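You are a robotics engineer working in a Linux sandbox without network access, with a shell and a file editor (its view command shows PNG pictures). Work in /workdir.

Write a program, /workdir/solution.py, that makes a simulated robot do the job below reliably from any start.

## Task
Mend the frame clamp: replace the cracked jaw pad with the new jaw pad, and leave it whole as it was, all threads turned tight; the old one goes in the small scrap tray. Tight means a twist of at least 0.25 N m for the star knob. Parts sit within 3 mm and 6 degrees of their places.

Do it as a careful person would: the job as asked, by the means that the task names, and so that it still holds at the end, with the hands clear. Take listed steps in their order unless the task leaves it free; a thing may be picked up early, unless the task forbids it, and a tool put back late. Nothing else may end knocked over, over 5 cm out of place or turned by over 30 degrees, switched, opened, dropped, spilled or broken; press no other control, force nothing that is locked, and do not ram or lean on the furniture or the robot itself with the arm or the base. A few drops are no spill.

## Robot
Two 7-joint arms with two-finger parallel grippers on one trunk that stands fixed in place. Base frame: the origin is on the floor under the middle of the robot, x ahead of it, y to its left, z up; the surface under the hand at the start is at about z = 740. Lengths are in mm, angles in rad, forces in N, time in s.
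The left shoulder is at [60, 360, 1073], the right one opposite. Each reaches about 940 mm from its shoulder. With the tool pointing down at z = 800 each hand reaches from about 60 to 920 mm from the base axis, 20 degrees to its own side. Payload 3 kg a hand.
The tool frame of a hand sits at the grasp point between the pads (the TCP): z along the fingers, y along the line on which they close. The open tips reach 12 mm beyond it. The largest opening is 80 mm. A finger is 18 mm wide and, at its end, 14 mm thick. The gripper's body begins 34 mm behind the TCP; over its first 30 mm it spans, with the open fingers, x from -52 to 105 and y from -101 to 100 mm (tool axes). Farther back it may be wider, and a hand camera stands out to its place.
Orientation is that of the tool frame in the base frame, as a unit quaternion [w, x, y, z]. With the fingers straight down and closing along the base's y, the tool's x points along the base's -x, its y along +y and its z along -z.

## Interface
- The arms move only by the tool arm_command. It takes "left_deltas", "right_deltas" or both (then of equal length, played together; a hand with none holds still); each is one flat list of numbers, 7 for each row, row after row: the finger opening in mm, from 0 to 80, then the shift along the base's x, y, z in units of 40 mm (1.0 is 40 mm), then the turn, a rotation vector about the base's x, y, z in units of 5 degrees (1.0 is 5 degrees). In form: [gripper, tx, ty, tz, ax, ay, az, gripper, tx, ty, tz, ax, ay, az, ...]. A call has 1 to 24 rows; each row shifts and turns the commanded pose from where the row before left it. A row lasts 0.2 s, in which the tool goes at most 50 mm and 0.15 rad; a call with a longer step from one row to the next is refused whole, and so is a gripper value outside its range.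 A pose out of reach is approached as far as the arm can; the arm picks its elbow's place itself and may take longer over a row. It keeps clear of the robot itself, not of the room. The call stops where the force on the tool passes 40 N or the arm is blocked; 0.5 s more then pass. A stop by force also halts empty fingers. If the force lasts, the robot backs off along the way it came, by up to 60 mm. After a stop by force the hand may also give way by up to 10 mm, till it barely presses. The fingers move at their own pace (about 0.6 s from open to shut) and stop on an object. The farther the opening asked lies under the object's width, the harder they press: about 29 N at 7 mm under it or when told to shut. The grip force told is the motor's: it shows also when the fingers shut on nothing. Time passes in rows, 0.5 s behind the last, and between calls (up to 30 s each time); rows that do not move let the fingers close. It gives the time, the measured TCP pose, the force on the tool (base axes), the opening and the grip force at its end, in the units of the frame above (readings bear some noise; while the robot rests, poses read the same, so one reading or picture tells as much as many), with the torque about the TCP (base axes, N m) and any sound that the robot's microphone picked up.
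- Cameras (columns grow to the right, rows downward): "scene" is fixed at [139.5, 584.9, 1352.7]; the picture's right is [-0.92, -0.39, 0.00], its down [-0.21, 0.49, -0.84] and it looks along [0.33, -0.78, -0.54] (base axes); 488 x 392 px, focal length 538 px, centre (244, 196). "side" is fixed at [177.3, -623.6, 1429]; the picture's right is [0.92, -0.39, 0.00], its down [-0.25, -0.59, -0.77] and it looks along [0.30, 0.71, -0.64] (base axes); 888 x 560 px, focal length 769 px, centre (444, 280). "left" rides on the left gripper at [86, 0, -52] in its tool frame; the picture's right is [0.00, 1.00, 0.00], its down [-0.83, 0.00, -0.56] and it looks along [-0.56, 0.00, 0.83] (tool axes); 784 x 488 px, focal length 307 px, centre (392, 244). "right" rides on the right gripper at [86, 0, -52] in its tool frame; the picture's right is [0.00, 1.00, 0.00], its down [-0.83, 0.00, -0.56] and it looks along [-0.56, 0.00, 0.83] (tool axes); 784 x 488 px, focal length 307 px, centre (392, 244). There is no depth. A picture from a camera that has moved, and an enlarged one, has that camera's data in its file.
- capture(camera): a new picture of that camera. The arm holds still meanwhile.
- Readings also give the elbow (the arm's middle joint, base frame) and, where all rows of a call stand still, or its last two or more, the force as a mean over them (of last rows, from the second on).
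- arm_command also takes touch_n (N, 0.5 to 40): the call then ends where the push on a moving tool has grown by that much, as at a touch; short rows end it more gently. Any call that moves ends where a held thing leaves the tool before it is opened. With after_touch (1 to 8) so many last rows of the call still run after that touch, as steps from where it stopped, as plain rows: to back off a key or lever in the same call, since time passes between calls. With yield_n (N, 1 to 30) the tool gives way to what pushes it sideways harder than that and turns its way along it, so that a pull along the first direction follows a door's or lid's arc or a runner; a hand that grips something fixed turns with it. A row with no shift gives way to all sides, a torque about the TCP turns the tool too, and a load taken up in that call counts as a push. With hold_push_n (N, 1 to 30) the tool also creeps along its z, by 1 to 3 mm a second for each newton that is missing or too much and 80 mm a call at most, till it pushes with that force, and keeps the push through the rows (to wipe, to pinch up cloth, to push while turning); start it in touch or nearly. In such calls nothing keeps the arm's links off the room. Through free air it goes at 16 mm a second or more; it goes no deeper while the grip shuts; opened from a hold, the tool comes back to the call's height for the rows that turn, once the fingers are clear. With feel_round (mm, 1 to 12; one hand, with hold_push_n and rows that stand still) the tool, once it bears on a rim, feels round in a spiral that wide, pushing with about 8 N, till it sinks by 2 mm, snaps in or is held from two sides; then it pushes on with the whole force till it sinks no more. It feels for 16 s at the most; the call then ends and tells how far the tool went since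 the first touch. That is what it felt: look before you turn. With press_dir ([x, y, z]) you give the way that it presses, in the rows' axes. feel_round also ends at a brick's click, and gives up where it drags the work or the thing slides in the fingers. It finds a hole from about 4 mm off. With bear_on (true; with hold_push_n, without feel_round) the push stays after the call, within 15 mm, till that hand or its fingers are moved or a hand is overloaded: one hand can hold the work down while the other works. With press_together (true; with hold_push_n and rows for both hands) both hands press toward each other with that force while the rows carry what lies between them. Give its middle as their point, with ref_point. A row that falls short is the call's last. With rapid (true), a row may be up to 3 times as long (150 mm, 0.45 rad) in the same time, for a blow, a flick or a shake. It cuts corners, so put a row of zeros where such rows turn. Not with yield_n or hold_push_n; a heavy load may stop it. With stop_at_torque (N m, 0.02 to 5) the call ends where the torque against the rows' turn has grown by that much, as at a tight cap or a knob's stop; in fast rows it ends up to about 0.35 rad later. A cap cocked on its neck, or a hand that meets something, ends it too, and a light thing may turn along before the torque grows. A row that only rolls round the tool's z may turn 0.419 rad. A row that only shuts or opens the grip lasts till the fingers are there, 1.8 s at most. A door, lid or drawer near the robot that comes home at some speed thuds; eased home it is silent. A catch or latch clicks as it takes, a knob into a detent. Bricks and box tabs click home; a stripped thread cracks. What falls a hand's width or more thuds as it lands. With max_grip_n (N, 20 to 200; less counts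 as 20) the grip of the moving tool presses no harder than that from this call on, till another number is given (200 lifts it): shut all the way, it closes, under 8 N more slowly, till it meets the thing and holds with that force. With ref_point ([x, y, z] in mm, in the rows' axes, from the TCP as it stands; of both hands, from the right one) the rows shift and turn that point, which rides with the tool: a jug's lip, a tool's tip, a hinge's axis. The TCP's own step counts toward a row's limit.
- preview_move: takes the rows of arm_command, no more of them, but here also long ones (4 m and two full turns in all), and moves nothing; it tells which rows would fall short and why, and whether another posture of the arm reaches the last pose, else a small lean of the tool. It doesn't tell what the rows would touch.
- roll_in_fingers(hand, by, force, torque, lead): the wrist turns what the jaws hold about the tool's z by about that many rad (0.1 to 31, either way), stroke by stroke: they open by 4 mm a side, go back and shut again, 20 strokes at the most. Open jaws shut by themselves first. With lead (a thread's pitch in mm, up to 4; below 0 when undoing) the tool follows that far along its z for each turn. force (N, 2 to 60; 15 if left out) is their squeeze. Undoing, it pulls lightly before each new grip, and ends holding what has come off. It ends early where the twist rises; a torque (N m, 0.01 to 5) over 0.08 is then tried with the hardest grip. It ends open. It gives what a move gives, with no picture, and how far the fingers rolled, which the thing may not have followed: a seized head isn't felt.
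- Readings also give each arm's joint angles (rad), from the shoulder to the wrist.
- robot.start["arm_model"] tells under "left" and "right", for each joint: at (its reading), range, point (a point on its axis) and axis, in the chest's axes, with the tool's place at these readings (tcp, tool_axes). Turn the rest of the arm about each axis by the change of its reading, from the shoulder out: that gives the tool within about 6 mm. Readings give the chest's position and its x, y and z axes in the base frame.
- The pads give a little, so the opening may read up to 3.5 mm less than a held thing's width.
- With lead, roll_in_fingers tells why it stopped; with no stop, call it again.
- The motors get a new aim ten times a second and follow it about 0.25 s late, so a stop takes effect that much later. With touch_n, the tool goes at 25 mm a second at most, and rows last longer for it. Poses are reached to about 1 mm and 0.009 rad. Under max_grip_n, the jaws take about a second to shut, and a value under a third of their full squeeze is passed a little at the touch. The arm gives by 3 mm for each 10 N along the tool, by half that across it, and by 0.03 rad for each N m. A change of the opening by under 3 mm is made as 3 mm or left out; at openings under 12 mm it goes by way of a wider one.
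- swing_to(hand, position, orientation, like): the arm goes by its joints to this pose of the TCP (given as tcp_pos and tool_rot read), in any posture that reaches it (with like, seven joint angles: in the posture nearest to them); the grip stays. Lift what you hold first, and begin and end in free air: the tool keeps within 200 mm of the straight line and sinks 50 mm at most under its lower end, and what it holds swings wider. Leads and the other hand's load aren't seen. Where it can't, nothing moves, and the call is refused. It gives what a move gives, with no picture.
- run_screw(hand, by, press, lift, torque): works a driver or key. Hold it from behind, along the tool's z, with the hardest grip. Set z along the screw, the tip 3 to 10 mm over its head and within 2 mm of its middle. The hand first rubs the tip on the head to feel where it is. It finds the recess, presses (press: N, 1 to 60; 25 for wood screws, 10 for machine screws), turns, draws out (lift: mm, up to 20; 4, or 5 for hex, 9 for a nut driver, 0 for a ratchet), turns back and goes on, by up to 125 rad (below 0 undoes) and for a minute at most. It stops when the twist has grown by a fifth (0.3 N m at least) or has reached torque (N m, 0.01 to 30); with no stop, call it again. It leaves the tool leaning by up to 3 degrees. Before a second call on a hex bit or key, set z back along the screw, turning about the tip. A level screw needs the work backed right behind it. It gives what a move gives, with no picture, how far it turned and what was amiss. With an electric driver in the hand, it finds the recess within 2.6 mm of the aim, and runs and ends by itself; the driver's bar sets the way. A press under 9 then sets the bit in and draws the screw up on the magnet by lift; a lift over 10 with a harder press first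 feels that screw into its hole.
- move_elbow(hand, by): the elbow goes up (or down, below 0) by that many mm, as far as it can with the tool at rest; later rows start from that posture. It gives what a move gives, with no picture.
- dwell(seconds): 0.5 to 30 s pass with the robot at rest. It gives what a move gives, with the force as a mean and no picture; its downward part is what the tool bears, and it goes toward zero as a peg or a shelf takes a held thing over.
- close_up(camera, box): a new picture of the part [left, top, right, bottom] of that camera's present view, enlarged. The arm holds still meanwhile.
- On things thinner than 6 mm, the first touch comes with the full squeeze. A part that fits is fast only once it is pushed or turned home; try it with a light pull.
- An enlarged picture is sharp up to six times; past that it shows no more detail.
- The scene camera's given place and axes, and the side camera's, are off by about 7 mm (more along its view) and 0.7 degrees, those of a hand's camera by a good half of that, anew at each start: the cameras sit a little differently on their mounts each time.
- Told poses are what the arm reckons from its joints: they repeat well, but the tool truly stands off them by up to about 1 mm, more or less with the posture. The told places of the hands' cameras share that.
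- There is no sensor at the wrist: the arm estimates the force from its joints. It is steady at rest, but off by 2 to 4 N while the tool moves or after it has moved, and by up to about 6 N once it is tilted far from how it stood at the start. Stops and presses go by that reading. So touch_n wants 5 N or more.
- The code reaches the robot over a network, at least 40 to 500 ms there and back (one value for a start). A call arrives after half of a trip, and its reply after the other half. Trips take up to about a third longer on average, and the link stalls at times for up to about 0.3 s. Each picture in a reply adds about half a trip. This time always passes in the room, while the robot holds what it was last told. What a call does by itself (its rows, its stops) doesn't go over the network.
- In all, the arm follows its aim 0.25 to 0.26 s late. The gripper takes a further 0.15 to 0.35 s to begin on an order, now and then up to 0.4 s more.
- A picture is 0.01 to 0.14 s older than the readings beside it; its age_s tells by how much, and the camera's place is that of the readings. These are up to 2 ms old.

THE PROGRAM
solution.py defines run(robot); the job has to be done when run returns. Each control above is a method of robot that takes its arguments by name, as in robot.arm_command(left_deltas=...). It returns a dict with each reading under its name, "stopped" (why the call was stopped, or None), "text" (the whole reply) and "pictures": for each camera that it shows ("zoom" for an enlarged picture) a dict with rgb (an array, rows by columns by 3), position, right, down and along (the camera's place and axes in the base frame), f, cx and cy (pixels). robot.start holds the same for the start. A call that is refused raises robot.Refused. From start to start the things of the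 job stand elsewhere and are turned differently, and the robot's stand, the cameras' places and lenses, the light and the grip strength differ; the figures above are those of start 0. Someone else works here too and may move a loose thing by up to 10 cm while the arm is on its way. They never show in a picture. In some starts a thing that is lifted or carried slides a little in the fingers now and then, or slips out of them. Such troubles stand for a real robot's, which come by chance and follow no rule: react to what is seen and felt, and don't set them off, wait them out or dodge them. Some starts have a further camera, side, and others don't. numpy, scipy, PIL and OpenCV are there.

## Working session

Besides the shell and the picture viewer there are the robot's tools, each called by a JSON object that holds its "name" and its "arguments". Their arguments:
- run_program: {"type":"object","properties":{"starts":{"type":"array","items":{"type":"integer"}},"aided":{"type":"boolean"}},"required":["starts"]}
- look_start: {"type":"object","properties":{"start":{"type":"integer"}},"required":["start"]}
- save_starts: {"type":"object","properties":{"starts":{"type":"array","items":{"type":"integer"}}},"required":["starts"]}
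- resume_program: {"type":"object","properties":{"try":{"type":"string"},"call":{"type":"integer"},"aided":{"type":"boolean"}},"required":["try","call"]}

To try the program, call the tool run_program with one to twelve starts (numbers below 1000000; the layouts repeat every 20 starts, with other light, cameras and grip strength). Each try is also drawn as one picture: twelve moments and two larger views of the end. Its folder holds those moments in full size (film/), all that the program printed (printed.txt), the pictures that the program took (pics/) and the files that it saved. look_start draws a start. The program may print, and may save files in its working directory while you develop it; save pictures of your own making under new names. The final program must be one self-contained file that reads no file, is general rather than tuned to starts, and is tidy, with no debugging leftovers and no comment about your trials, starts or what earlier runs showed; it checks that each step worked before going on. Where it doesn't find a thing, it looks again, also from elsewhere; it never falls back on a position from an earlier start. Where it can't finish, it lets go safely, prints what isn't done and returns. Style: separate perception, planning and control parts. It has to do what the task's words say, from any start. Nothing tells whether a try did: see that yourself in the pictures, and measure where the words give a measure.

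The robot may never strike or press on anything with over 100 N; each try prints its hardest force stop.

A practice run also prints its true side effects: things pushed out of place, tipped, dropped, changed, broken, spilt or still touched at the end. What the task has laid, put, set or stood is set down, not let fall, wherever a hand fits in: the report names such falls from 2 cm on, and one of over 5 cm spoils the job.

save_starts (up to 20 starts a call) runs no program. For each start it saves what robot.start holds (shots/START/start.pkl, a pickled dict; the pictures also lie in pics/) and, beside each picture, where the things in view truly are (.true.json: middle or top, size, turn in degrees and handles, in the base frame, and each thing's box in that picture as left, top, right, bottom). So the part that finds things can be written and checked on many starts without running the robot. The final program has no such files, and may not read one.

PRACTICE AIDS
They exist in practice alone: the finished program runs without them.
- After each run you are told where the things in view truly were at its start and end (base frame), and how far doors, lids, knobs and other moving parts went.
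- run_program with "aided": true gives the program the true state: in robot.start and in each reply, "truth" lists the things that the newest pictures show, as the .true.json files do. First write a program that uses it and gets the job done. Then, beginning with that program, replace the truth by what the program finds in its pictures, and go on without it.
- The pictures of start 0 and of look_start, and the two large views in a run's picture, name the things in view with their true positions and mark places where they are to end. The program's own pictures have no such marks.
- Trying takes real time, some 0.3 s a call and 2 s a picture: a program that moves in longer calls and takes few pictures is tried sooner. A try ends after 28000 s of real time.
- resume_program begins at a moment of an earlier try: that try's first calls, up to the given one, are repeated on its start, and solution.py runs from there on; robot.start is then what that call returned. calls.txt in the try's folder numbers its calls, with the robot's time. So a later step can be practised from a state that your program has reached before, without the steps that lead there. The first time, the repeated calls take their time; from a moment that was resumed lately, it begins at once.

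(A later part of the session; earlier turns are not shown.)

```bash
cd /workdir && cat src/h_job.py | sed -n 340,660p
```

```text
        if not taker.calibrated:
            return None
        return plan_handover(part, giver.reach, taker.reach, part.pose, self.pinch, giver.aim)

    def turn_over(self, part):
        """Passes a part that is held upside down to the other hand, which takes it by its top."""
        giver, taker = self.hand, self.other(self.hand)
        self.travel(giver.reach.before_facing())
        try:
            self.check_hold()
            plan = self.plan_passing(part)
            if plan is None:
                raise Mishap(f"the {part.name} has shifted in the fingers")
            taker.order = plan.pinch.width + 20
            taker.go(taker.reach.before_facing(), plan.taking @ shift(z=-110))
            giver.go(plan.giving @ shift(z=-70), plan.giving, step=25)
            self.check_hold()
            pose = giver.pose @ part.pose
            side = np.sign(dot(plan.taking[:3, 1], pose[:3, :3] @ plan.pinch.axis))
            taking = pinch_pose(pose, plan.pinch, side, toward=-giver.pose[:3, 2])
            taker.go(taking @ shift(z=-50), step=25)
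            if not taker.move(taking, step=5, touch_n=TOUCH):
                raise Mishap("the hands touched")
            taker.set_fingers(plan.pinch.width - 10)
            if not -4 < taker.opening - plan.pinch.width < 3:
                raise Mishap(f"the {taker.side} hand did not get hold of the {part.name}")
            giver.set_fingers(self.pinch.width + 12)
            self.hand = taker
            self.measure_hold(part, plan.pinch, pose)
        finally:
            self.part_hands()

    def part_hands(self):
        """Takes the empty hand away from the working one, and turns that one downward."""
        empty = self.other(self.hand)
        empty.set_fingers(max(empty.order, empty.opening + 10))
        for hand in (empty, self.hand):
            if lean(hand.aim) < 135:
                way = max(0.0, 100 - hand.reach.sign * hand.aim[1, 3])
                hand.move(hand.aim @ shift(z=-way), step=12)
                hand.move(hand.reach.before_facing())
            if hand is empty:
                self.stow(hand)

    # ---- putting

    def choose_put(self, part, kind):
        """The kind of goal and the way to it that bring the held part farthest, or None."""
        hand, relief = self.hand, Relief(self.scene)
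        for goals in goal_choices(self.scene, part, self.taken_as, kind, relief):
            put = plan_put(goals, hand.reach, relief, part.pose, self.pinch, hand.aim)
            if put is not None:
                return goals.kind, put
        return None, None

    def put(self, part, wanted):
        scene = self.scene
        if not self.is_holding():
            raise Mishap(f"the {part.name} slipped out")
        kind, put = self.choose_put(part, "board" if self.must_regrip else wanted)
        if kind is None and self.plan_passing(part) is not None:
            self.turn_over(part)
        elif kind is None:
            self.set_down_anyhow(part)
        elif kind == "seat":
            self.travel(shift(z=HOVER) @ put.tool)
            scene.refit_clamp(self.check_hold([scene.clamp_corners()]))
            self.insert(part)
        elif kind == "tray":
            self.travel(shift(z=HOVER) @ put.tool)
            if scene.confirm(self.check_hold([scene.tray.points]), scene.tray):
                self.set_down(part, kind)
            else:
                self.look_for(scene.tray)
        else:
            self.travel(shift(z=42) @ put.tool)
            self.check_hold()
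            self.set_down(part, "board")

    def set_down(self, part, wanted):
        kind, put = self.choose_put(part, wanted)
        if kind is not None:
            self.lower_and_let_go(part, put, stays=kind != "tumble")

    def set_down_anyhow(self, part):
        """Puts the held part on a free place of the board with the hand pointing down."""
        hand, relief = self.hand, Relief(self.scene)
        goals = parking_goals(self.scene, part, relief, "tumble", [DOWN @ part.pose])
        for height in (0, 4, 8):
            raised = goals._replace(poses=shift(z=height) @ goals.poses)
            put = plan_put(raised, hand.reach, relief, part.pose, self.pinch, hand.aim)
            if put is not None:
                self.lower_and_let_go(part, put, stays=False)
                return
        raise Stuck(f"there is no place to set down the {part.name}")

    def lower_and_let_go(self, part, put, stays):
        hand, scene = self.hand, self.scene
        self.travel(shift(z=42) @ put.tool)
        short = hand.lower(put.tool, slow_from=6, beyond=12)
        if self.is_holding() and short > 8:
            scene.bare &= np.linalg.norm(grid_points(put.tool[2, 3]) - put.tool[:3, 3], axis=2) > 50
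            raise Mishap(f"something is in the way of the {part.name}")
        self.release(part, put, stays)

    def insert(self, part):
        """Lowers the held part into its seat, feeling round it if it catches on the rim."""
        hand, scene = self.hand, self.scene
        entry = part.design.lead_in - THREAD_LENGTH * (part is scene.knob)
        for aside in FEEL_PATTERN:
            for _ in range(2):
                kind, put = self.choose_put(part, "seat")
                if kind != "seat" or self.must_regrip:
                    self.must_regrip = True
                    return
                if part is scene.knob:
                    put = put._replace(tool=wound_back(put.tool, scene.base.pose[:3, 3], hand.reach))
                above = shift(z=entry + 6) @ put.tool @ shift(*aside)
                arrived = np.linalg.norm((above - hand.aim)[:3, 3]) < 5
                hand.go(at_height(above, max(above[2, 3], hand.aim[2, 3])), above, step=25)
                if arrived:
                    break
                self.check_hold()
            short = hand.lower(put.tool @ shift(*aside), slow_from=entry + 6)
            if not self.is_holding():
                raise Mishap(f"the {part.name} slipped out")
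            if part is scene.knob and short < 2 and self.start_thread():
                return
            if part is not scene.knob and short < 3:
                self.release(part, put, stays=True)
                return
            hand.go(shift(z=max(entry + 12 - short, 8)) @ hand.aim, step=8)
        self.must_regrip = True
        raise Mishap(f"the {part.name} does not go into its place")

    def let_go(self, part, opening, resting_z):
        hand = self.hand
        if not self.is_holding():
            raise Mishap(f"the {part.name} slipped out")
        part.pose = at_height(hand.pose @ part.pose, resting_z)
        part.in_hand, part.fell, self.held = False, False, None
        hand.set_fingers(opening)

    def release(self, part, put, stays):
        """Lets go and draws back. A part that should stay as it was put is checked."""
        resting_z = (put.tool @ part.pose)[2, 3]
        self.let_go(part, put.opening if stays else put.opening + 16, resting_z)
        self.hand.go(backed_off(self.hand.aim, HOVER), step=22)
        if not stays:
            part.lose(part.middle)
        elif self.inspect(part, LOOSE_SLACK):
            part.pose = settled(part, resting_z)

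    # ---- the knob

    def grip_knob(self, way):
        """Brings the open fingers round the knob, at the far end of the wrist's play."""
        hand, scene, knob = self.hands[0], self.scene, self.scene.knob
        self.use(hand)
        knob.pose = settled(knob, knob.pose[2, 3])
        grip = knob_grip(knob.pose, hand.reach, way)
        hand.order = grip.opening
        is_round_it = gap_xy(hand.aim, knob.pose) < 6 and abs((hand.aim - grip.tool)[2, 3]) < 4
        if is_round_it:
            back = hand.reach.yaw(grip.tool) - hand.reach.yaw(hand.aim)
            if not hand.follow(helix(hand.aim, knob.pose[:3, 3], back, 0, 22)):
                raise Mishap("the open fingers caught on the star knob")
            scene.confirm(hand.look(knob.points, 8), knob, (1, 1, 0.05, 0.05, 0.05, 5))
        else:
            self.travel(shift(z=HOVER) @ grip.tool)
            self.inspect(knob)
        if not scene.is_fitted(knob):
            raise Mishap("the star knob is not where it should be")
        grip = knob_grip(knob.pose, hand.reach, way)
        if is_round_it:
            hand.go(grip.tool)
        else:
            self.reach_for(knob, grip)
        return grip

    def turn_knob(self, degrees, step, still_rows=0, **stops):
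        """Turns the gripped knob along its thread. Tells whether it went all the way."""
        hand, knob = self.hand, self.scene.knob
        axis, start = knob.pose[:3, 3], hand.reach.yaw(hand.aim)
        poses = helix(hand.aim, axis, degrees, PITCH, step)
        through = hand.follow(poses + poses[-1:] * still_rows, **stops)
        knob.pose = helix(knob.pose, axis, hand.reach.yaw(hand.aim) - start, PITCH, 360)[-1]
        return through

    def stroke(self, way):
        """How far the wrist can still turn that way."""
        return way * Reach.WRIST_PLAY - self.hand.reach.wrist_turn(self.hand.aim)

    def knob_is_free(self):
        """Pulls lightly on the gripped knob, and puts it back if it holds."""
        hand = self.hand
        start, height, pull = hand.aim, hand.pose[2, 3], hand.force[2]
        hand.move(shift(z=3.5) @ start, step=1.8)
        if hand.pose[2, 3] - height + 0.3 * (hand.force[2] - pull) > 1.2:
            return True
        hand.move(start, step=1.8)
        return False

    def comes_off(self):
        return self.scene.knob_rise() > THREAD_LENGTH - 3 and self.knob_is_free()

    def unscrew(self):
        hand, scene, knob = self.hands[0], self.scene, self.scene.knob
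        self.tight = self.reviewed = False
        for stroke in range(MAX_STROKES):
            grip = self.grip_knob(1)
            self.shut_on(knob, grip.pinch)
            is_loose = stroke == 0 and self.comes_off()
            if not is_loose and not self.turn_knob(self.stroke(1), 22):
                raise Mishap("the star knob does not turn")
            if is_loose or self.comes_off():
                rise = min(scene.knob_rise(), THREAD_LENGTH) + 3.5
                knob.pose = at_height(knob.pose, scene.seat(knob)[2, 3] + rise)
                self.grasp(knob, grip.pinch)
                self.lift(0.0)
                return
            hand.set_fingers(grip.opening)
        raise Stuck("the star knob does not come off")

    def start_thread(self):
        """Turns the held knob on the stud, and lets go of it if it has caught."""
        hand, knob = self.hand, self.scene.knob
        axis, stroke = (hand.aim @ knob.pose)[:3, 3], self.stroke(-1)
        hand.move(shift(z=-1) @ hand.aim)
        hand.follow(helix(hand.aim, axis, stroke, PITCH, 15), stop_at_torque=SEATING_TORQUE)
        hand.move(shift(z=1) @ hand.aim)
        if self.knob_is_free():
            return False
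        self.let_go(knob, 66, self.scene.seat(knob)[2, 3] + THREAD_LENGTH + PITCH * stroke / 360)
        knob.pose = settled(knob, knob.pose[2, 3])
        return True

    def nip_up(self):
        """Turns the gripped knob on in small steps. Tells whether the final torque was reached."""
        hand, opening, torques = self.hand, self.hand.opening, [0.0, 0.0]
        for _ in range(24):
            self.turn_knob(-2.5, 2.5, still_rows=2)
            torques.append(hand.torque[2])
            if np.mean(torques[-3:]) > FINAL_TORQUE:
                return True
            if hand.opening > opening + 0.5:
                return max(torques[-3:]) > FINAL_TORQUE
        return False

    def tighten(self):
        hand, scene, knob = self.hands[0], self.scene, self.scene.knob
        seated = False
        for _ in range(MAX_STROKES):
            grip = self.grip_knob(-1)
            self.shut_on(knob, grip.pinch)
            if seated:
                self.tight, seated = self.nip_up(), False
            else:
                step = 22 if scene.knob_rise() > 2.2 else 6
                seated = not self.turn_knob(self.stroke(-1), step, stop_at_torque=SEATING_TORQUE)
            hand.set_fingers(grip.opening)
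            if self.tight:
                break
        else:
            raise Stuck("the star knob does not get tight")
        hand.go(shift(z=HOVER) @ hand.aim, step=22)
        if self.inspect(knob, LOOSE_SLACK) and scene.knob_rise() > 2.5:
            knob.fell = True
            raise Mishap("the star knob jammed before it was home")

    # ---- the end

    def review(self):
        """Takes a last look at the tray and the clamp."""
        scene = self.scene
        self.reviewed = True
        self.go_high(self.overview())
        view = self.hand.look(scene.tray.points, 15)
        if scene.confirm(view, scene.tray):
            scene.confirm(view, scene.old_pad)
        else:
            scene.old_pad.lose(scene.old_pad.middle)
        self.inspect(scene.knob)

    def left_undone(self):
        scene = self.scene
        if not self.has_bearings:
            return ["the clamp has not been touched"]
        undone = [] if scene.is_scrapped() else ["the cracked jaw pad is not in the scrap tray"]
        undone += [f"the {part.name} is not in its place"
                   for part in scene.parts[1:] if not scene.is_fitted(part)]
        return undone + ([] if self.tight else ["the star knob has not been tightened"])

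    def finish(self):
        """Sets down whatever is still held and takes the hand clear."""
        hand = self.hand
        if self.held is not None and self.is_holding():
            with contextlib.suppress(Mishap, Stuck):
                self.put(self.held, "board")
        if self.held is not None and self.is_holding():
            hand.lower(at_height(hand.aim, self.scene.level), slow_from=40, beyond=0)
        self.held = None
        self.recover()
        self.stow(self.hand)


def run(robot):
    job = Job(robot)
    try:
        job.run()
    except (Stuck, Mishap) as reason:
        print(f"Stopping: {reason}.")
    finally:
        with contextlib.suppress(Mishap):
            job.finish()
    undone = job.left_undone()
    print(f"Not done: {'; '.join(undone)}." if undone
          else "The clamp is mended and the cracked pad is in the scrap tray.")
```

```bash
cd /workdir && cat src/f_plan.py
```

```text
# ============================================================== planning

class Reach:
    """Which tool poses one arm takes with ease, and how it goes between them."""

    SPAN = 797.0
    WRIST_PLAY = 140.0

    def __init__(self, side):
        self.sign = 1 if side == "left" else -1
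        self.shoulder = np.array([60.0, 360.0 * self.sign, 1073.0])

    def easy_yaw(self, points):
        """The tool's yaw at which the wrist is in the middle of its play."""
        out = points - self.shoulder
        return np.degrees(np.arctan2(out[..., 1], out[..., 0])) - 44 * self.sign

    def wrist_turn(self, tools):
        yaw = np.arctan2(-tools[..., 1, 0] - tools[..., 0, 1], tools[..., 1, 1] - tools[..., 0, 0])
        return wrap(np.degrees(yaw) - self.easy_yaw(tools[..., :3, 3]))

    def yaw(self, tools):
        return self.easy_yaw(tools[..., :3, 3]) + self.wrist_turn(tools)

    def span(self, tools):
        """How far the wrist is from the shoulder."""
        return np.linalg.norm(tools[..., :3, 3] - 210 * tools[..., :3, 2] - self.shoulder, axis=-1)

    def drawn_in(self, tool):
        """The pose, moved level toward the shoulder until it is well within reach."""
        while self.span(tool) > self.SPAN - 40:
            tool = shift(*5 * unit((self.shoulder - tool[:3, 3])[:2])) @ tool
        return tool

    def strain(self, tools, max_tilt=50.0):
        """How awkward each tool pose is; infinite if the arm can't take it."""
        tilt = np.degrees(np.arccos(np.clip(-tools[..., 2, 2], -1, 1)))
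        wrist = np.abs(self.wrist_turn(tools))
        possible = (self.span(tools) < self.SPAN) & (wrist < self.WRIST_PLAY) & (tilt < max_tilt)
        return np.where(possible, (wrist / 100) ** 2 + tilt / 8, np.inf)

    def between(self, start, end, step):
        """Poses along a straight line, with the wrist turning the way that it can."""
        first, last = self.yaw(start), self.yaw(end)
        upright = turn("z", -first) @ start
        tilt = rotation_vector(turn("z", -last) @ end @ inverse(upright))
        way = end[:3, 3] - start[:3, 3]
        angle = np.hypot(last - first, np.degrees(np.linalg.norm(tilt)))
        count = int(np.ceil(max(np.linalg.norm(way) / step, angle / 8.0, 1)))
        poses = []
        for share in np.arange(1, count + 1) / count:
            pose = turn("z", first + share * (last - first)) @ rotation(share * tilt) @ upright
            pose[:3, 3] = start[:3, 3] + share * way
            poses.append(pose)
        return poses

    def facing(self, twist):
        """The level pose, high over the board, in which this hand meets the other one."""
        return shift(490, 0, 980) @ turn("x", -90 * self.sign) @ turn("z", twist * self.sign) @ DOWN

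    def before_facing(self):
        return shift(490, 130 * self.sign, 1000) @ turn("z", -20 * self.sign) @ DOWN


class Relief:
    """How high things stand on the bench. Whatever is well off the board counts as tall."""

    def __init__(self, scene, without=None):
        x, y, _ = np.moveaxis(grid_points(0), 2, 0)
        beside = np.maximum(y - y[scene.board].max(), y[scene.board].min() - y) - 60
        behind = 3 * (x - x[scene.board].max() - 25)
        ground = np.where(scene.board, scene.level, scene.level - BOARD_THICKNESS)
        ground += np.maximum(np.clip(beside, 0, 120), np.clip(behind, 0, 280))
        ground += PEG_HEIGHT * scene.pegs()
        bodies = [Body(CRADLE, scene.base.pose)] + scene.bodies(without)
        triangles = np.concatenate([apply(body.pose, body.shape.triangles)
                                    for body in bodies if not body.in_hand])
        tops = triangles[:, :, 2].max(1)
        things = np.zeros(ground.shape, np.float32)
        for index in np.argsort(tops):
            cv2.fillConvexPoly(things, cells(triangles[index]), float(tops[index]))
        self.taken = things > 0
        self.heights = cv2.dilate(np.maximum(ground, things), np.ones((3, 3), np.uint8))
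        self.level = scene.level

    def clearance(self, tool, points):
        placed = apply(tool, points)
        return float(np.min(placed[:, 2] - on_grid(self.heights, placed)))

    def raised(self, tool, points):
        """The pose, raised until these points of the tool clear all things, also unseen ones."""
        room = min(self.clearance(tool, points), apply(tool, points)[:, 2].min() - self.level - 30)
        return shift(z=max(0.0, 9 - room)) @ tool

    def route(self, reach, start, end, points):
        """Waypoints on which these points of the tool pass over all things."""
        height = -np.inf
        for tool in reach.between(start, end, 8.0):
            needed = self.raised(tool, points)[2, 3]
            if needed > tool[2, 3]:
                height = max(height, needed)
        return [at_height(pose, height) for pose in (start, end) if pose[2, 3] < height] + [end]


Grip = namedtuple("Grip", "tool pinch opening cost")
Goals = namedtuple("Goals", "kind poses costs max_tilt", defaults=[50.0])
Handover = namedtuple("Handover", "giving taking pinch cost")
Drag = namedtuple("Drag", "tool way cost")


def pinch_pose(pose, pinch, side, tilt=0.0, toward=-UP):
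    """The tool pose that takes a part by a pinch, pointing as nearly as it can in a direction."""
    across = side * pose[:3, :3] @ np.asarray(pinch.axis, float)
    along = unit(toward - dot(toward, across) * across)
    tool = shift(*apply(pose, pinch.middle))
    tool[:3, :3] = np.column_stack([np.cross(across, along), across, along])
    return tool @ turn("y", tilt) @ shift(z=-pinch.rise)


def backed_off(tool, distance):
    """The pose drawn back upward, with each finger staying in its plane."""
    across = tool[:3, 1]
    return shift(*distance * unit(UP - across[2] * across)) @ tool


def fits_in_hand(shape, hold, pinch):
    """Whether a part at `hold` in the tool frame stays out of the fingers' way and the palm."""
    x, y, z = apply(hold, shape.points).T
    fouls_finger = (abs(x) < FINGER_WIDTH / 2) & (z < TIP) & (abs(y) > pinch.width / 2 + 2.5)
    return not np.any(fouls_finger | (z < PALM + 3))


def possible_grips(design, pose, reach, relief):
    """The grips that an arm can take on a part at this pose without touching anything else."""
    for pinch, (room, squeeze_cost) in itertools.product(design.pinches, ((16, 0), (7, 2))):
        if abs(pose[2, :3] @ pinch.axis) > 0.75:
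            continue
        points = hand_underside(pinch.width + room, pinch.width)
        for side, tilt in itertools.product((1, -1), (0, 10, -10, 20, -20, 32, -32, 45, -45)):
            tool = pinch_pose(pose, pinch, side, tilt)
            cost = float(reach.strain(tool)) + squeeze_cost + 2 * pinch.makeshift
            if not np.isfinite(cost):
                continue
            lift = max(0.0, 1.0 - relief.clearance(tool, points)) / -tool[2, 2]
            tool = tool @ shift(z=-lift)
            if (lift <= pinch.spare and relief.clearance(tool, points) > 0.5
                    and fits_in_hand(design.shape, inverse(tool) @ pose, pinch)):
                yield Grip(tool, pinch, pinch.width + room, cost + lift / 8 + abs(tool[2, 1]) * 6)


def plan_put(goals, reach, relief, hold, pinch, start):
    """The easiest way to bring a part, held at `hold` in the tool frame, to one of its goals."""
    if goals.kind == "seat" and pinch.makeshift:
        return None
    tools = goals.poses @ inverse(hold)
    costs = goals.costs + reach.strain(tools, goals.max_tilt)
    costs += np.abs(reach.yaw(tools) - reach.yaw(start)) / 200
    order = np.argsort(costs)[:np.isfinite(costs).sum()]
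    for room in (12, 6):
        points = hand_underside(pinch.width + room, pinch.width)
        corners = points[ConvexHull(points).vertices]
        lowest = (tools[order, 2, :3] @ corners.T).min(1) + tools[order, 2, 3]
        for index in order[lowest > relief.level - 0.8][:150]:
            if relief.clearance(tools[index], points) > -0.8:
                return Grip(tools[index], pinch, pinch.width + room, costs[index] + (12 - room) / 6)
    return None


def plan_handover(part, giver, taker, hold, pinch, start):
    """The best way for the other hand to take a part that is held upside down, or None."""
    fingers, options = hand_underside(pinch.width + 12, pinch.width), []
    easy = [taker.facing(twist) for twist in range(0, 91, 15)]
    for other, side in itertools.product(part.design.pinches, (1, -1)):
        if abs(hold[2, :3] @ other.axis) > 0.5:
            continue
        opposite = pinch_pose(hold, other, side, toward=-UP)
        tilt = angle_between(opposite[:3, 2], -hold[:3, 2])
        if tilt > 50 or not fits_in_hand(part.shape, inverse(opposite) @ hold, other):
            continue
        gap = cdist(fingers, apply(opposite, hand_underside(other.width + 20, other.width))).min()
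        for giving in map(giver.facing, range(0, 91, 30)):
            off = min(twist_between(giving @ opposite, taking) for taking in easy)
            if gap > 6 and off < 25:
                cost = (off + tilt) / 8 + 20 / gap + 2 * other.makeshift
                options.append(Handover(giving, giving @ opposite, other, cost))
    return min(options, key=lambda option: option.cost, default=None)


def plan_take(part, carry_on, start, reach, relief, failures):
    """The grip with which a part is best taken, given a plan for what follows, or None."""
    def times_failed(grip):
        return sum(gap_xy(grip.tool, tool) < 10 and abs(grip.tool[:3, 1] @ tool[:3, 1]) > 0.9
                   for tool in failures)

    def effort(grip):
        return grip.cost + times_failed(grip) + abs(reach.yaw(grip.tool) - reach.yaw(start)) / 400

    best, chosen = np.inf, None
    grips = possible_grips(part.design, part.pose, reach, relief)
    for grip in sorted((grip for grip in grips if times_failed(grip) < 3), key=effort):
        if effort(grip) >= best:
            break
        then = carry_on(inverse(grip.tool) @ part.pose, grip.pinch, grip.tool)
        if then is not None and effort(grip) + then.cost < best:
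            best = effort(grip) + then.cost
            chosen = grip._replace(cost=best)
    return chosen


def plan_drag(part, reach, relief):
    """How the shut fingertips can draw a part by its top to where there is more room, or None."""
    def along(way):
        return np.outer(np.linspace(0, 1, 16), way)

    def snags(way):
        return np.sum(on_grid(relief.heights, points + way) > points[:, 2] + 2)

    def cost(way):
        has_grip = any(possible_grips(part.design, shift(*way) @ part.pose, reach, relief))
        return np.linalg.norm(way) / 40 - min(on_grid(room, top + way), 80) / 10 - 8 * has_grip

    points, hand = part.points, hand_underside(0, 0)
    top = points[points[:, 2] > points[:, 2].max() - 1.5].mean(0)
    room = distances(np.abs(relief.heights - relief.level - 2) < 4)
    ways = [length * spin[:3, 0] for length in (25, 50, 85, 130) for spin in spins(15)]
    ways = [way for way in ways if max(map(snags, along(way))) <= snags(0)]
    tools = [shift(*top) @ spin @ DOWN @ turn("y", tilt) @ shift(np.sign(tilt) * 9, 0, -TIP)
             for spin in spins(15) for tilt in (0, 20, -20, 35, -35, 48, -48)]
    tools = sorted((tool for tool in tools if relief.clearance(tool, hand) > 2), key=reach.strain)
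    for way, tool in itertools.product(sorted(ways, key=cost), tools):
        path = np.array([shift(*place) @ tool for place in along(way)])
        strain = reach.strain(path).max()
        if strain < np.inf and all(relief.clearance(pose, hand) > 2 for pose in path):
            return Drag(tool, way, cost(way) + strain)
    return None


def seat_goals(scene, part):
    if part is scene.knob:
        poses = [scene.seat(part) @ shift(z=THREAD_LENGTH) @ spin for spin in spins(12)]
        return Goals("seat", np.array(poses), np.zeros(len(poses)), 12.0)
    poses = [scene.seat(part) @ spin @ way
             for spin in spins(part.design.period) for way in part.right_ways]
    return Goals("seat", np.array(poses), np.zeros(len(poses)))


def tray_goals(scene, part):
    poses, costs = [], []
    for face, spin in itertools.product([np.eye(4), FLIPPED, *ON_ITS_SIDES], spins(15)):
        pose = lying(part.shape, spin @ face, (0, 0, TRAY_FLOOR))
        room = np.array([43.0, 32.0]) - np.abs(apply(pose, part.shape.points)[:, :2]).max(0)
        for place in lattice([-1, 0, 1], [-1, 0, 1]) * np.clip(room, 0, None):
            poses.append(scene.tray.pose @ shift(*place) @ pose)
            costs.append(np.linalg.norm(place) / 15)
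    return Goals("tray", np.array(poses), np.array(costs))


def parking_goals(scene, part, relief, kind, stances):
    """Places for a part in these stances on plain board, clear of all things and near the clamp."""
    room = distances(~relief.taken)
    free = (distances(scene.bare) > 10) & (room > 30)
    stud = scene.base.pose[:3, 3]
    places = stud + lattice(np.arange(-190, 31, 20), steps(260, 20), [0])
    places = places[on_grid(free, places)]
    rim = part.shape.points[::7]
    solid = np.concatenate([rim + share * (part.shape.middle - rim) for share in (0, 0.35, 0.7)])
    poses, costs = [np.zeros((0, 4, 4))], [np.zeros(0)]
    for spin, stance in itertools.product(spins(15), stances):
        pose = lying(part.shape, spin @ stance, np.zeros(3))
        spots = places[on_grid(free, places[:, None] + apply(pose, solid)).all(1)]
        poses.append(np.repeat(pose[None], len(spots), 0))
        poses[-1][:, :3, 3] += spots
        askew = abs(wrap(heading(pose) - heading(scene.base.pose), part.design.period))
        cramped = np.maximum(100 - on_grid(room, spots), 0) * (kind == "tumble")
        costs.append(np.linalg.norm(spots - stud, axis=1) / 100 + askew / 50 + cramped / 15
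                     + part.tilt_at(stance) / 6)
    return Goals(kind, np.concatenate(poses), np.concatenate(costs))


def goal_choices(scene, part, pose, kind, relief):
    """Where a part that is now at this pose is to go, then the goals to fall back on."""
    if kind == "seat" and part.tilt_at(pose) < 12:
        yield seat_goals(scene, part)
    if kind == "tray" and scene.tray.pose is not None:
        yield tray_goals(scene, part)
    yield parking_goals(scene, part, relief, "board", part.right_ways)
    better = [way for way in part.design.stances if part.tilt_at(way) < part.tilt_at(pose) - 12]
    yield parking_goals(scene, part, relief, "tumble", better)
    if part.tilt_at(pose) < 135:
        yield parking_goals(scene, part, relief, "tumble", [pose])


def next_errand(scene):
    """The part to be dealt with next and where it is to go, or None when all are in place."""
    stack = [scene.new_pad, scene.jaw, scene.washer, scene.knob]
    done = list(itertools.takewhile(lambda part: scene.is_fitted(part) and not part.fell, stack))
    to_fit = stack[len(done):]
    to_scrap = [] if scene.is_scrapped() and not scene.old_pad.fell else [scene.old_pad]
    in_the_way = sorted((part for part in scene.parts if part not in done and scene.on_clamp(part)),
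                        key=lambda part: -part.middle[2])
    queue = [part for part in scene.parts if part.in_hand] + in_the_way + to_scrap + to_fit
    if not queue:
        return None
    part = queue[0]
    if part is scene.old_pad:
        return part, "tray"
    return part, "seat" if part is to_fit[0] and in_the_way in ([], [part]) else "board"


def frame_box(points, margin):
    """The part of a hand camera's picture that holds these points of its frame."""
    depth = np.maximum(points[:, 2:], 30.0)
    pixels = HAND_PICTURE / 2 + HAND_FOCAL * points[:, :2] / depth
    low = np.clip((pixels - HAND_FOCAL * margin / depth).min(0), 0, HAND_PICTURE)
    high = np.clip((pixels + HAND_FOCAL * margin / depth).max(0), 0, HAND_PICTURE)
    size = HAND_PICTURE * np.clip(((high - low) / HAND_PICTURE).max(), 1 / 5, 1)
    corner = np.clip((low + high - size) / 2, 0, HAND_PICTURE - size)
    return [int(round(value)) for value in (*corner, *(corner + size))]


def viewpoint(target, distance, yaw):
    """The upright tool pose at which the hand's camera looks at a point from that far."""
    tool = turn("z", yaw) @ DOWN
    return shift(*(np.asarray(target) - apply(tool @ MOUNT, (0, 0, distance)))) @ tool


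def helix(start, axis_point, degrees, lead, step):
    """Poses that roll the tool about an upright axis, rising by `lead` for each turn."""
    count = max(1, int(np.ceil(abs(degrees) / step)))
    return [shift(z=lead * angle / 360) @ about(axis_point, turn("z", angle)) @ start
            for angle in degrees * np.arange(1, count + 1) / count]


def knob_grip(knob, reach, way):
    """The grip on the knob from which the wrist can turn farthest that way (1 undoes)."""
    grips = [Grip(pinch_pose(knob, pinch, side), pinch, 66.0, 0.0)
             for pinch in KNOB.pinches if not pinch.makeshift for side in (1, -1)]
    return min((grip for grip in grips if abs(reach.wrist_turn(grip.tool)) < reach.WRIST_PLAY),
               key=lambda grip: way * reach.wrist_turn(grip.tool))


def wound_back(tool, axis_point, reach):
    """The pose turned about an upright axis till all the wrist's play is left for tightening."""
    return about(axis_point, turn("z", reach.WRIST_PLAY - 4 - reach.wrist_turn(tool))) @ tool
```

```bash
cd /workdir && cat src/e_scene.py
```

```text
# Each colour as a test on a pixel's tints less those of the board's wood.
COLOURS = {
    "green": lambda light, warm, yellow: warm < -0.42,
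    "red": lambda light, warm, yellow: (warm > 0.3) & (yellow < 0.05),
    "brass": lambda light, warm, yellow: (
        (yellow > 0.3) & (warm > -0.18) | (light > 0.15) & (warm < -0.06) & (warm > -0.2)),
    "brown": lambda light, warm, yellow: (
        (light < -0.15) & (yellow > -0.12) & (yellow < 0.22) & (abs(warm - 0.1) < 0.2)
        & ((warm - 0.6 * yellow > 0.035) | (light < -1.2))),
    "black": lambda light, warm, yellow: (
        (light < -0.25) & (yellow < -0.1) & (abs(warm + 0.1) < 0.2)),
    "wood": lambda light, warm, yellow: (abs(warm + yellow) < 0.2) & (abs(warm - yellow) < 0.2),
}

FLAT_SLACK = (2, 2, 0.1, 0.05, 0.05, 3)
LOOSE_SLACK = (2, 2, 0.5, 2, 2, 3)
FREE_SLACK = (4, 4, 4, 10, 10, 10)
BASE_SLACK = (0.5, 0.5, 0.05, 0.02, 0.02, 0.5)
HELD_SLACK = (3, 0.5, 3, 1, 8, 1.5)
FAIR_SUPPORT, GOOD_SUPPORT, SURE_SUPPORT, FULL_SUPPORT = 0.42, 0.54, 0.68, 0.8
GOOD_LIKENESS = 0.25

CELL = 2.0
GRID_CORNER, GRID_SIZE = np.array([150.0, -700.0]), (450, 700)


def cells(points):
    """The column and row of points on the grid that covers the bench."""
    index = np.round((np.asarray(points)[..., :2] - GRID_CORNER) / CELL).astype(np.int32)
    return np.clip(index, 0, np.array(GRID_SIZE) - 1)


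def on_grid(grid, points):
    index = cells(points)
    return grid[index[..., 1], index[..., 0]]


def grid_points(z):
    x, y = np.meshgrid(*(GRID_CORNER[i] + CELL * np.arange(GRID_SIZE[i]) for i in (0, 1)))
    return np.stack([x, y, np.full(x.shape, z)], 2)


def grown(mask, radius):
    disc = cv2.getStructuringElement(cv2.MORPH_ELLIPSE, (2 * int(abs(radius)) + 1,) * 2)
    return (cv2.dilate if radius > 0 else cv2.erode)(mask.astype(np.uint8), disc).astype(bool)


def distances(mask):
    """How far each cell of the grid is from the edge of a region."""
    return CELL * cv2.distanceTransform(mask.astype(np.uint8), cv2.DIST_L2, 5)


def colour_mask(view, colour):
    return COLOURS[colour](*np.moveaxis(view.tints - view.camera.wood, 2, 0))


def blob_map(view, mask, shape, place):
    """How much a mask looks like a blob of this shape's size, at each pixel."""
    spread = np.prod(shape.size) ** (1 / 3) * view.scale_at(place) / 3
    inner, outer = (cv2.GaussianBlur(mask.astype(np.float32), (0, 0), k * spread) for k in (1, 3))
    return inner - outer


def blobs(view, mask, shape, z):
    """The blobs of a mask that are about a shape's size, as (strength, place at height z)."""
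    strength = blob_map(view, mask, shape, view.on_level(view.centre, z))
    peaks = (strength > 0.12) & (strength == cv2.dilate(strength, np.ones((15, 15), np.uint8)))
    return [(strength[v, u], view.on_level((u, v), z)) for v, u in np.argwhere(peaks)]


def lying(shape, orientation, place):
    """The pose in which a shape has its middle over a place and its foot at that height."""
    pose = shift(*-apply(orientation, shape.middle)) @ orientation
    return shift(*place) @ shift(z=-apply(pose, shape.points)[:, 2].min()) @ pose


def centred(pose, pinch):
    """Where a part at this pose in the tool frame ends when the fingers shut on it."""
    middle, axis = apply(pose, pinch.middle), pose[:3, :3] @ pinch.axis
    squared = alignment(axis, np.array([0, np.sign(axis[1]), 0]))
    return shift(y=-middle[1]) @ about(middle, squared) @ pose


def sight_error(view, part, seen):
    """How far a fit of a held part is off along the line of sight, judged by its known height."""
    middle = apply(seen, part.shape.middle)
    ray = middle - view.pose(True)[:3, 3]
    up = view.tool[2, :3]
    return ray * np.clip(dot(middle - part.middle, up) / min(dot(ray, up), -20.0), -0.03, 0.03)


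def settled(part, z):
    """A part's pose made level, if it is nearly so, with its origin at height z."""
    up = part.pose[:3, 2] * np.sign(part.pose[2, 2])
    if angle_between(up, UP) > 4.5:
        return part.pose
    return at_height(about(part.middle, alignment(up, UP)) @ part.pose, z)


def fit_held(view, part, pinch, may_have_slid):
    """Fits a part between the fingers. Gives its pose in the tool frame, or None."""
    squeeze = min(1.0, view.opening / pinch.width) if part.design is PAD else 1.0
    scale = np.eye(4)
    scale[:3, :3] += (squeeze - 1) * np.outer(pinch.axis, pinch.axis)
    held = Body(part.shape.placed(about(pinch.middle, scale)), part.pose, True)
    best, chosen = fit([view], {held: HELD_SLACK})[held], held.pose
    if may_have_slid and best < SURE_SUPPORT:
        down = unit(-view.tool[2, :3] * (1, 0, 1))
        shifts = lattice(np.arange(-2, 23), steps(4, 1)) @ [down, np.cross(down, (0, 1, 0))]
        poses = [turn("y", angle) @ part.pose for angle in steps(24, 3)]
        for _, held.pose in sweep([view], held, poses, shifts, 1.2)[:3]:
            found = fit([view], {held: HELD_SLACK})[held] - 0.08
            if found > best:
                best, chosen = found, held.pose
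    return chosen if best > GOOD_SUPPORT else None


Finding = namedtuple("Finding", "evidence support pose")


class Part(Body):
    """A loose thing. Its pose is None while it isn't known where it is."""

    def __init__(self, name, design, colour):
        super().__init__(design.shape)
        self.name, self.design, self.colour = name, design, colour
        flipped = about(design.shape.middle, FLIPPED)
        self.right_ways = [np.eye(4), flipped] if design is WASHER else [np.eye(4)]
        self.last_place = None
        self.fell = False

    def lose(self, last_place):
        self.pose, self.in_hand, self.last_place = None, False, last_place

    def tilt_at(self, pose):
        """How far it is from lying a right way up at a pose."""
        return min(lean(pose @ way) for way in self.right_ways)

    @property
    def tilt(self):
        return self.tilt_at(self.pose)


class Scene:
    """What is believed of the bench, and how pictures put that right."""

    def __init__(self):
        self.base = Body(LOWER_JAW)
        self.old_pad = Part("cracked jaw pad", PAD, "brown")
        self.new_pad = Part("new jaw pad", PAD, "green")
        self.jaw = Part("upper jaw", UPPER_JAW, "black")
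        self.washer = Part("thrust washer", WASHER, "brass")
        self.knob = Part("star knob", KNOB, "green")
        self.tray = Part("scrap tray", TRAY, "red")
        self.parts = [self.old_pad, self.new_pad, self.jaw, self.washer, self.knob]
        self.level = 745.0
        self.bare = np.zeros(GRID_SIZE[::-1], bool)
        self.board = self.bare.copy()

    def bodies(self, without=None):
        return [body for body in (self.base, self.tray, *self.parts)
                if body.pose is not None and body is not without]

    def seat(self, part):
        return self.base.pose @ part.design.seat

    # ---- the clamp and the board

    def assume_whole(self, pose):
        """Takes the clamp to stand there, put together with its old pad."""
        self.base.pose, self.level = pose, pose[2, 3]
        for part in (self.old_pad, self.jaw, self.washer, self.knob):
            part.pose = self.seat(part)

    @staticmethod
    def clamp_outline():
        """The whole clamp as one shape, with the knob taken as round."""
        knob = turned([(22.5, 12), (22.5, 27)], count=20).placed(KNOB.seat)
        return LOWER_JAW + UPPER_JAW.shape.placed(UPPER_JAW.seat) + knob

    def spot_clamp(self, view):
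        """Looks for the clamp under each green blob of a wide view. Tells whether it is there."""
        clamp, best = Body(self.clamp_outline()), 0.3
        shifts = lattice(steps(12, 2), steps(12, 2), [0])
        found = blobs(view, colour_mask(view, "green"), KNOB.shape, self.level + 100)
        for _, place in sorted(found, key=lambda blob: -blob[0])[:5]:
            poses = [shift(*place[:2], self.level) @ spin for spin in spins(5)]
            score, pose = sweep([view], clamp, poses, shifts, 4.5)[0]
            if score > best:
                best, clamp.pose = score, pose
        if clamp.pose is not None:
            self.assume_whole(clamp.pose)
        return clamp.pose is not None

    def measure_clamp(self, views, gauges):
        """Fits the clamp, the board's level and the camera's mount to views from all round."""
        clamp, mark = Body(self.clamp_outline(), self.base.pose), (0, 0, 70)
        shifts = lattice(steps(24, 1.5), steps(24, 1.5), [0])
        poses = [clamp.pose @ turn("z", angle) for angle in steps(4, 2)]
        found = [sweep([view], clamp, poses, shifts, 2)[0][1] for view in views]
        eyes = np.array([view.pose()[:3, 3] for view in views])
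        point = meeting_point(eyes, unit(np.array([apply(pose, mark) for pose in found]) - eyes))
        clamp.pose = shift(*(point - apply(found[0], mark))) @ found[0]
        fit(views, {clamp: (3, 3, 3, 0.01, 0.01, 3)}, reaches=(3, 2, 1.5), gauges=gauges)
        self.assume_whole(clamp.pose)
        poses = [self.knob.pose @ spin for spin in spins(4, 72)]
        self.knob.pose = sweep(views, self.knob, poses, np.zeros((1, 3)), 1)[0][1]
        slacks = {body: (1, 1, 0.4, 0.01, 0.01, 2) for body in (self.base, self.jaw, self.knob)}
        supports = fit(views, slacks, self.bodies(), reaches=(1.5, 1.2, 0.9, 0.6), gauges=gauges)
        levels = [part.pose[2, 3] - part.design.seat[2, 3] for part in (self.jaw, self.knob)]
        self.level = float(np.mean([self.base.pose[2, 3], *levels]))
        self.base.pose = at_height(self.base.pose, self.level)
        self.old_pad.pose, self.washer.pose = self.seat(self.old_pad), self.seat(self.washer)
        return min(supports.values()) > FAIR_SUPPORT

    def refit_clamp(self, view):
        """Follows the small play of the lower jaw in its cradle; what sits on it goes along."""
        before = self.base.pose
        riders = [part for part in self.parts if self.is_fitted(part)]
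        found = fit([view], {self.base: BASE_SLACK}, self.bodies(), (1.8, 1.2, 0.8, 0.6))[self.base]
        if found < FAIR_SUPPORT:
            self.base.pose = before
        for part in riders:
            part.pose = self.base.pose @ inverse(before) @ part.pose
        return found

    def clamp_corners(self):
        return apply(self.base.pose, lattice([-49, 78], [-25, 25], [10, 60]))

    def learn_wood(self, view):
        """Takes the board's tints from beside the clamp in a wide view."""
        beside = lattice(steps(120, 5), [-90, -75, -60, 60, 75, 90], [0])
        pixels = view.project(apply(self.base.pose, beside))
        u, v = pixels[view.shows(pixels)].round().astype(int).T
        clear = ~view.silhouette(self.bodies() + view.fingers)[v, u]
        if clear.sum() > 50:
            view.camera.wood = np.median(view.tints[v[clear], u[clear]], axis=0)

    def pegs(self):
        """The small spots within the board that are not plain wood."""
        spots = (grown(self.board, -4) & ~self.bare).astype(np.uint8)
        _, labels, stats, _ = cv2.connectedComponentsWithStats(spots)
        area = stats[:, cv2.CC_STAT_AREA] * CELL ** 2
        return ((area > 60) & (area < 700))[labels]

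    def map_board(self, view):
        """Notes the board's outline from a wide view, and where it shows plain wood."""
        pixels = view.project(grid_points(self.level)).astype(np.float32)
        wood, plain = (cv2.remap(mask.astype(np.uint8), pixels, None, cv2.INTER_NEAREST) > 0
                       for mask in (colour_mask(view, "wood"), view.slopes[3] < 0.85))
        _, labels = cv2.connectedComponents(grown(wood, -3).astype(np.uint8))
        near = on_grid(labels, apply(self.base.pose, ring(110, 0)))
        if near.any():
            wood = grown(labels == np.bincount(near[near > 0]).argmax(), 3)
            box = cv2.boxPoints(cv2.minAreaRect(cv2.findNonZero(wood.astype(np.uint8))))
            board = cv2.fillConvexPoly(np.zeros(wood.shape, np.uint8), box.round().astype(int), 1)
            self.bare, self.board = wood & plain, board > 0
        return bool(near.any())

    # ---- loose parts

    def unexplained(self, view, part):
        """Where a view shows the part's colour with nothing known to account for it."""
        alike = [other for other in self.parts
                 if other is not part and other.pose is not None and other.colour == part.colour]
        return colour_mask(view, part.colour) & ~grown(view.silhouette(alike + view.fingers), 2)

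    def likely_places(self, view, part):
        """The places on and around the board where a wide view may show a part, likeliest first."""
        def promise(blob):
            strength, place = blob
            way = 0.0 if part.last_place is None else np.linalg.norm((place - part.last_place)[:2])
            return strength - way / 1000 - 0.2 * (not on_grid(self.board, place))

        near_board = grown(self.board, 90 / CELL)
        z = self.level + part.shape.size.min() / 2
        found = blobs(view, self.unexplained(view, part), part.shape, z)
        return [place for _, place in sorted(found, key=promise, reverse=True)
                if on_grid(near_board, place)]

    def likeness(self, view, part):
        """How much of what the view should show of a part has its colour."""
        eye = view.pose()[:3, 3]
        nearer = [body for body in self.bodies(part) if body.in_hand or body in self.parts
                  and np.linalg.norm(body.middle - eye) < np.linalg.norm(part.middle - eye)]
        shown = view.silhouette([part]) & ~view.silhouette(nearer + view.fingers)
        return float(colour_mask(view, part.colour)[shown].sum() / max(shown.sum(), 30))

    def best_fit(self, views, part, poses, slack, reaches=(2.5, 1.5, 0.9, 0.6)):
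        """Fits a part from each pose, and gives the best finding.

        Its evidence is zero unless the pictures bear the part out.
        """
        others, results = self.bodies(part), []
        least = FAIR_SUPPORT if part is self.tray else GOOD_SUPPORT
        for part.pose in poses:
            found = fit(views, {part: slack}, others, reaches)[part]
            shown = sum(visible_edges(view, part, others)[2].sum() for view in views)
            borne_out = found > FULL_SUPPORT or found > least and np.mean(
                [self.likeness(view, part) for view in views]) > GOOD_LIKENESS
            results.append(Finding(borne_out * (found - 0.35) * shown, found, part.pose))
        return max(results, key=lambda finding: finding[:2])

    def recognise(self, view, part, place):
        """Tries the part standing upright on the board near a place. Tells whether it fits."""
        width = part.shape.size.max() / 3.5 + 2
        shifts = lattice(steps(width, 1.5), steps(width, 1.5), [0])
        poses = [lying(part.shape, spin, (*place[:2], self.level))
                 for spin in spins(6, part.design.period)]
        tries = [pose for _, pose in sweep([view], part, poses, shifts, 2, self.bodies())[:3]]
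        finding = self.best_fit([view], part, tries, FLAT_SLACK)
        is_sure = finding.evidence and (part is self.tray or finding.support > SURE_SUPPORT)
        part.pose = finding.pose if is_sure else None
        return part.pose is not None

    def locate(self, views, part, place):
        """The point near a place at which all views show a blob of the part's colour."""
        spots = lattice(place[0] + steps(40, 4), place[1] + steps(40, 4),
                        self.level + np.arange(-6, 115, 4))
        scores = 0.0
        for view in views:
            strength = blob_map(view, self.unexplained(view, part), part.shape, place)
            u, v = np.clip(view.project(spots).round().astype(int), 0, view.size - 1).T
            scores = scores + np.sqrt(np.maximum(strength[v, u], 0))
        return spots[np.argmax(scores)]

    def examine(self, views, part, place):
        """Finds how a part lies near a place, whichever way up and on whatever it lies."""
        middle, reaches = part.shape.middle, (5, 3.5, 2.5, 1.5, 0.9, 0.6)
        centre = self.locate(views, part, place)
        masks = [grown(self.unexplained(view, part), 2 * view.scale_at(centre)) for view in views]
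        poses = [shift(*centre) @ way @ shift(*-middle)
                 for way in all_turns(18, part.design.period)]
        shifts = lattice(*[steps(9, 3)] * 3)
        rough = sweep(views, part, poses, shifts, 4, self.bodies(), masks)
        first = self.best_fit(views, part, [pose for _, pose in rough[:24]], FREE_SLACK, reaches)
        mirrored = [first.pose @ about(middle, way @ spin)
                    for way in (np.eye(4), FLIPPED) for spin in spins(90, 270)]
        slides = np.outer(steps(part.shape.size[0] / 2, 1.5), first.pose[:3, 0])
        slid = sweep(views, part, mirrored, slides, 1.5, self.bodies())
        finding = self.best_fit(views, part, [pose for _, pose in slid], FREE_SLACK, reaches[1:])
        part.pose = finding.pose if finding.evidence else None
        return part.pose is not None

    def confirm(self, view, part, slack=FLAT_SLACK):
        """Fits a part that should be about where it is believed to be. Tells whether it is."""
        believed, place = part.pose, part.middle
        finding = self.best_fit([view], part, [believed], slack)
        if finding.support < SURE_SUPPORT:
            poses = [about(place, turn("z", angle)) @ believed for angle in steps(10, 5)]
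            shifts = lattice(steps(9, 1), steps(9, 1), [0])
            moved = sweep([view], part, poses, shifts, 1.5, self.bodies())[0][1]
            again = self.best_fit([view], part, [believed, moved], LOOSE_SLACK)
            if again.support > finding.support + 0.08:
                finding = again
        part.pose = finding.pose
        if not finding.evidence:
            part.lose(place)
        return part.pose is not None

    # ---- what is where

    @staticmethod
    def lies_free(part):
        return part.pose is not None and not part.in_hand

    def knob_rise(self):
        return self.knob.pose[2, 3] - self.seat(self.knob)[2, 3]

    def is_fitted(self, part):
        """Whether a part is in its seat, or the knob on its stud."""
        if not self.lies_free(part):
            return False
        off = inverse(self.seat(part)) @ part.pose
        if part is self.knob:
            x, y, z = off[:3, 3]
            return np.hypot(x, y) < 9 and -6 < z < THREAD_LENGTH + 5 and part.tilt < 15
        x, y, z = apply(off, part.shape.middle) - part.shape.middle
        askew = 0.0 if part is self.washer else abs(wrap(heading(off), part.design.period))
        return np.hypot(x, y) < 2.5 and abs(z) < 2.2 and max(part.tilt, askew) < 4.5

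    def on_clamp(self, part):
        if not self.lies_free(part):
            return False
        x, y, z = apply(inverse(self.base.pose), part.points).T
        return bool(np.any((x > -50) & (x < 78) & (abs(y) < 23) & (z > 18)))

    def is_scrapped(self):
        if not (self.lies_free(self.old_pad) and self.lies_free(self.tray)):
            return False
        x, y, z = apply(inverse(self.tray.pose), self.old_pad.points).T
        return bool(np.all((abs(x) < 56) & (abs(y) < 46)) and z.min() < TRAY_FLOOR + 4)
```

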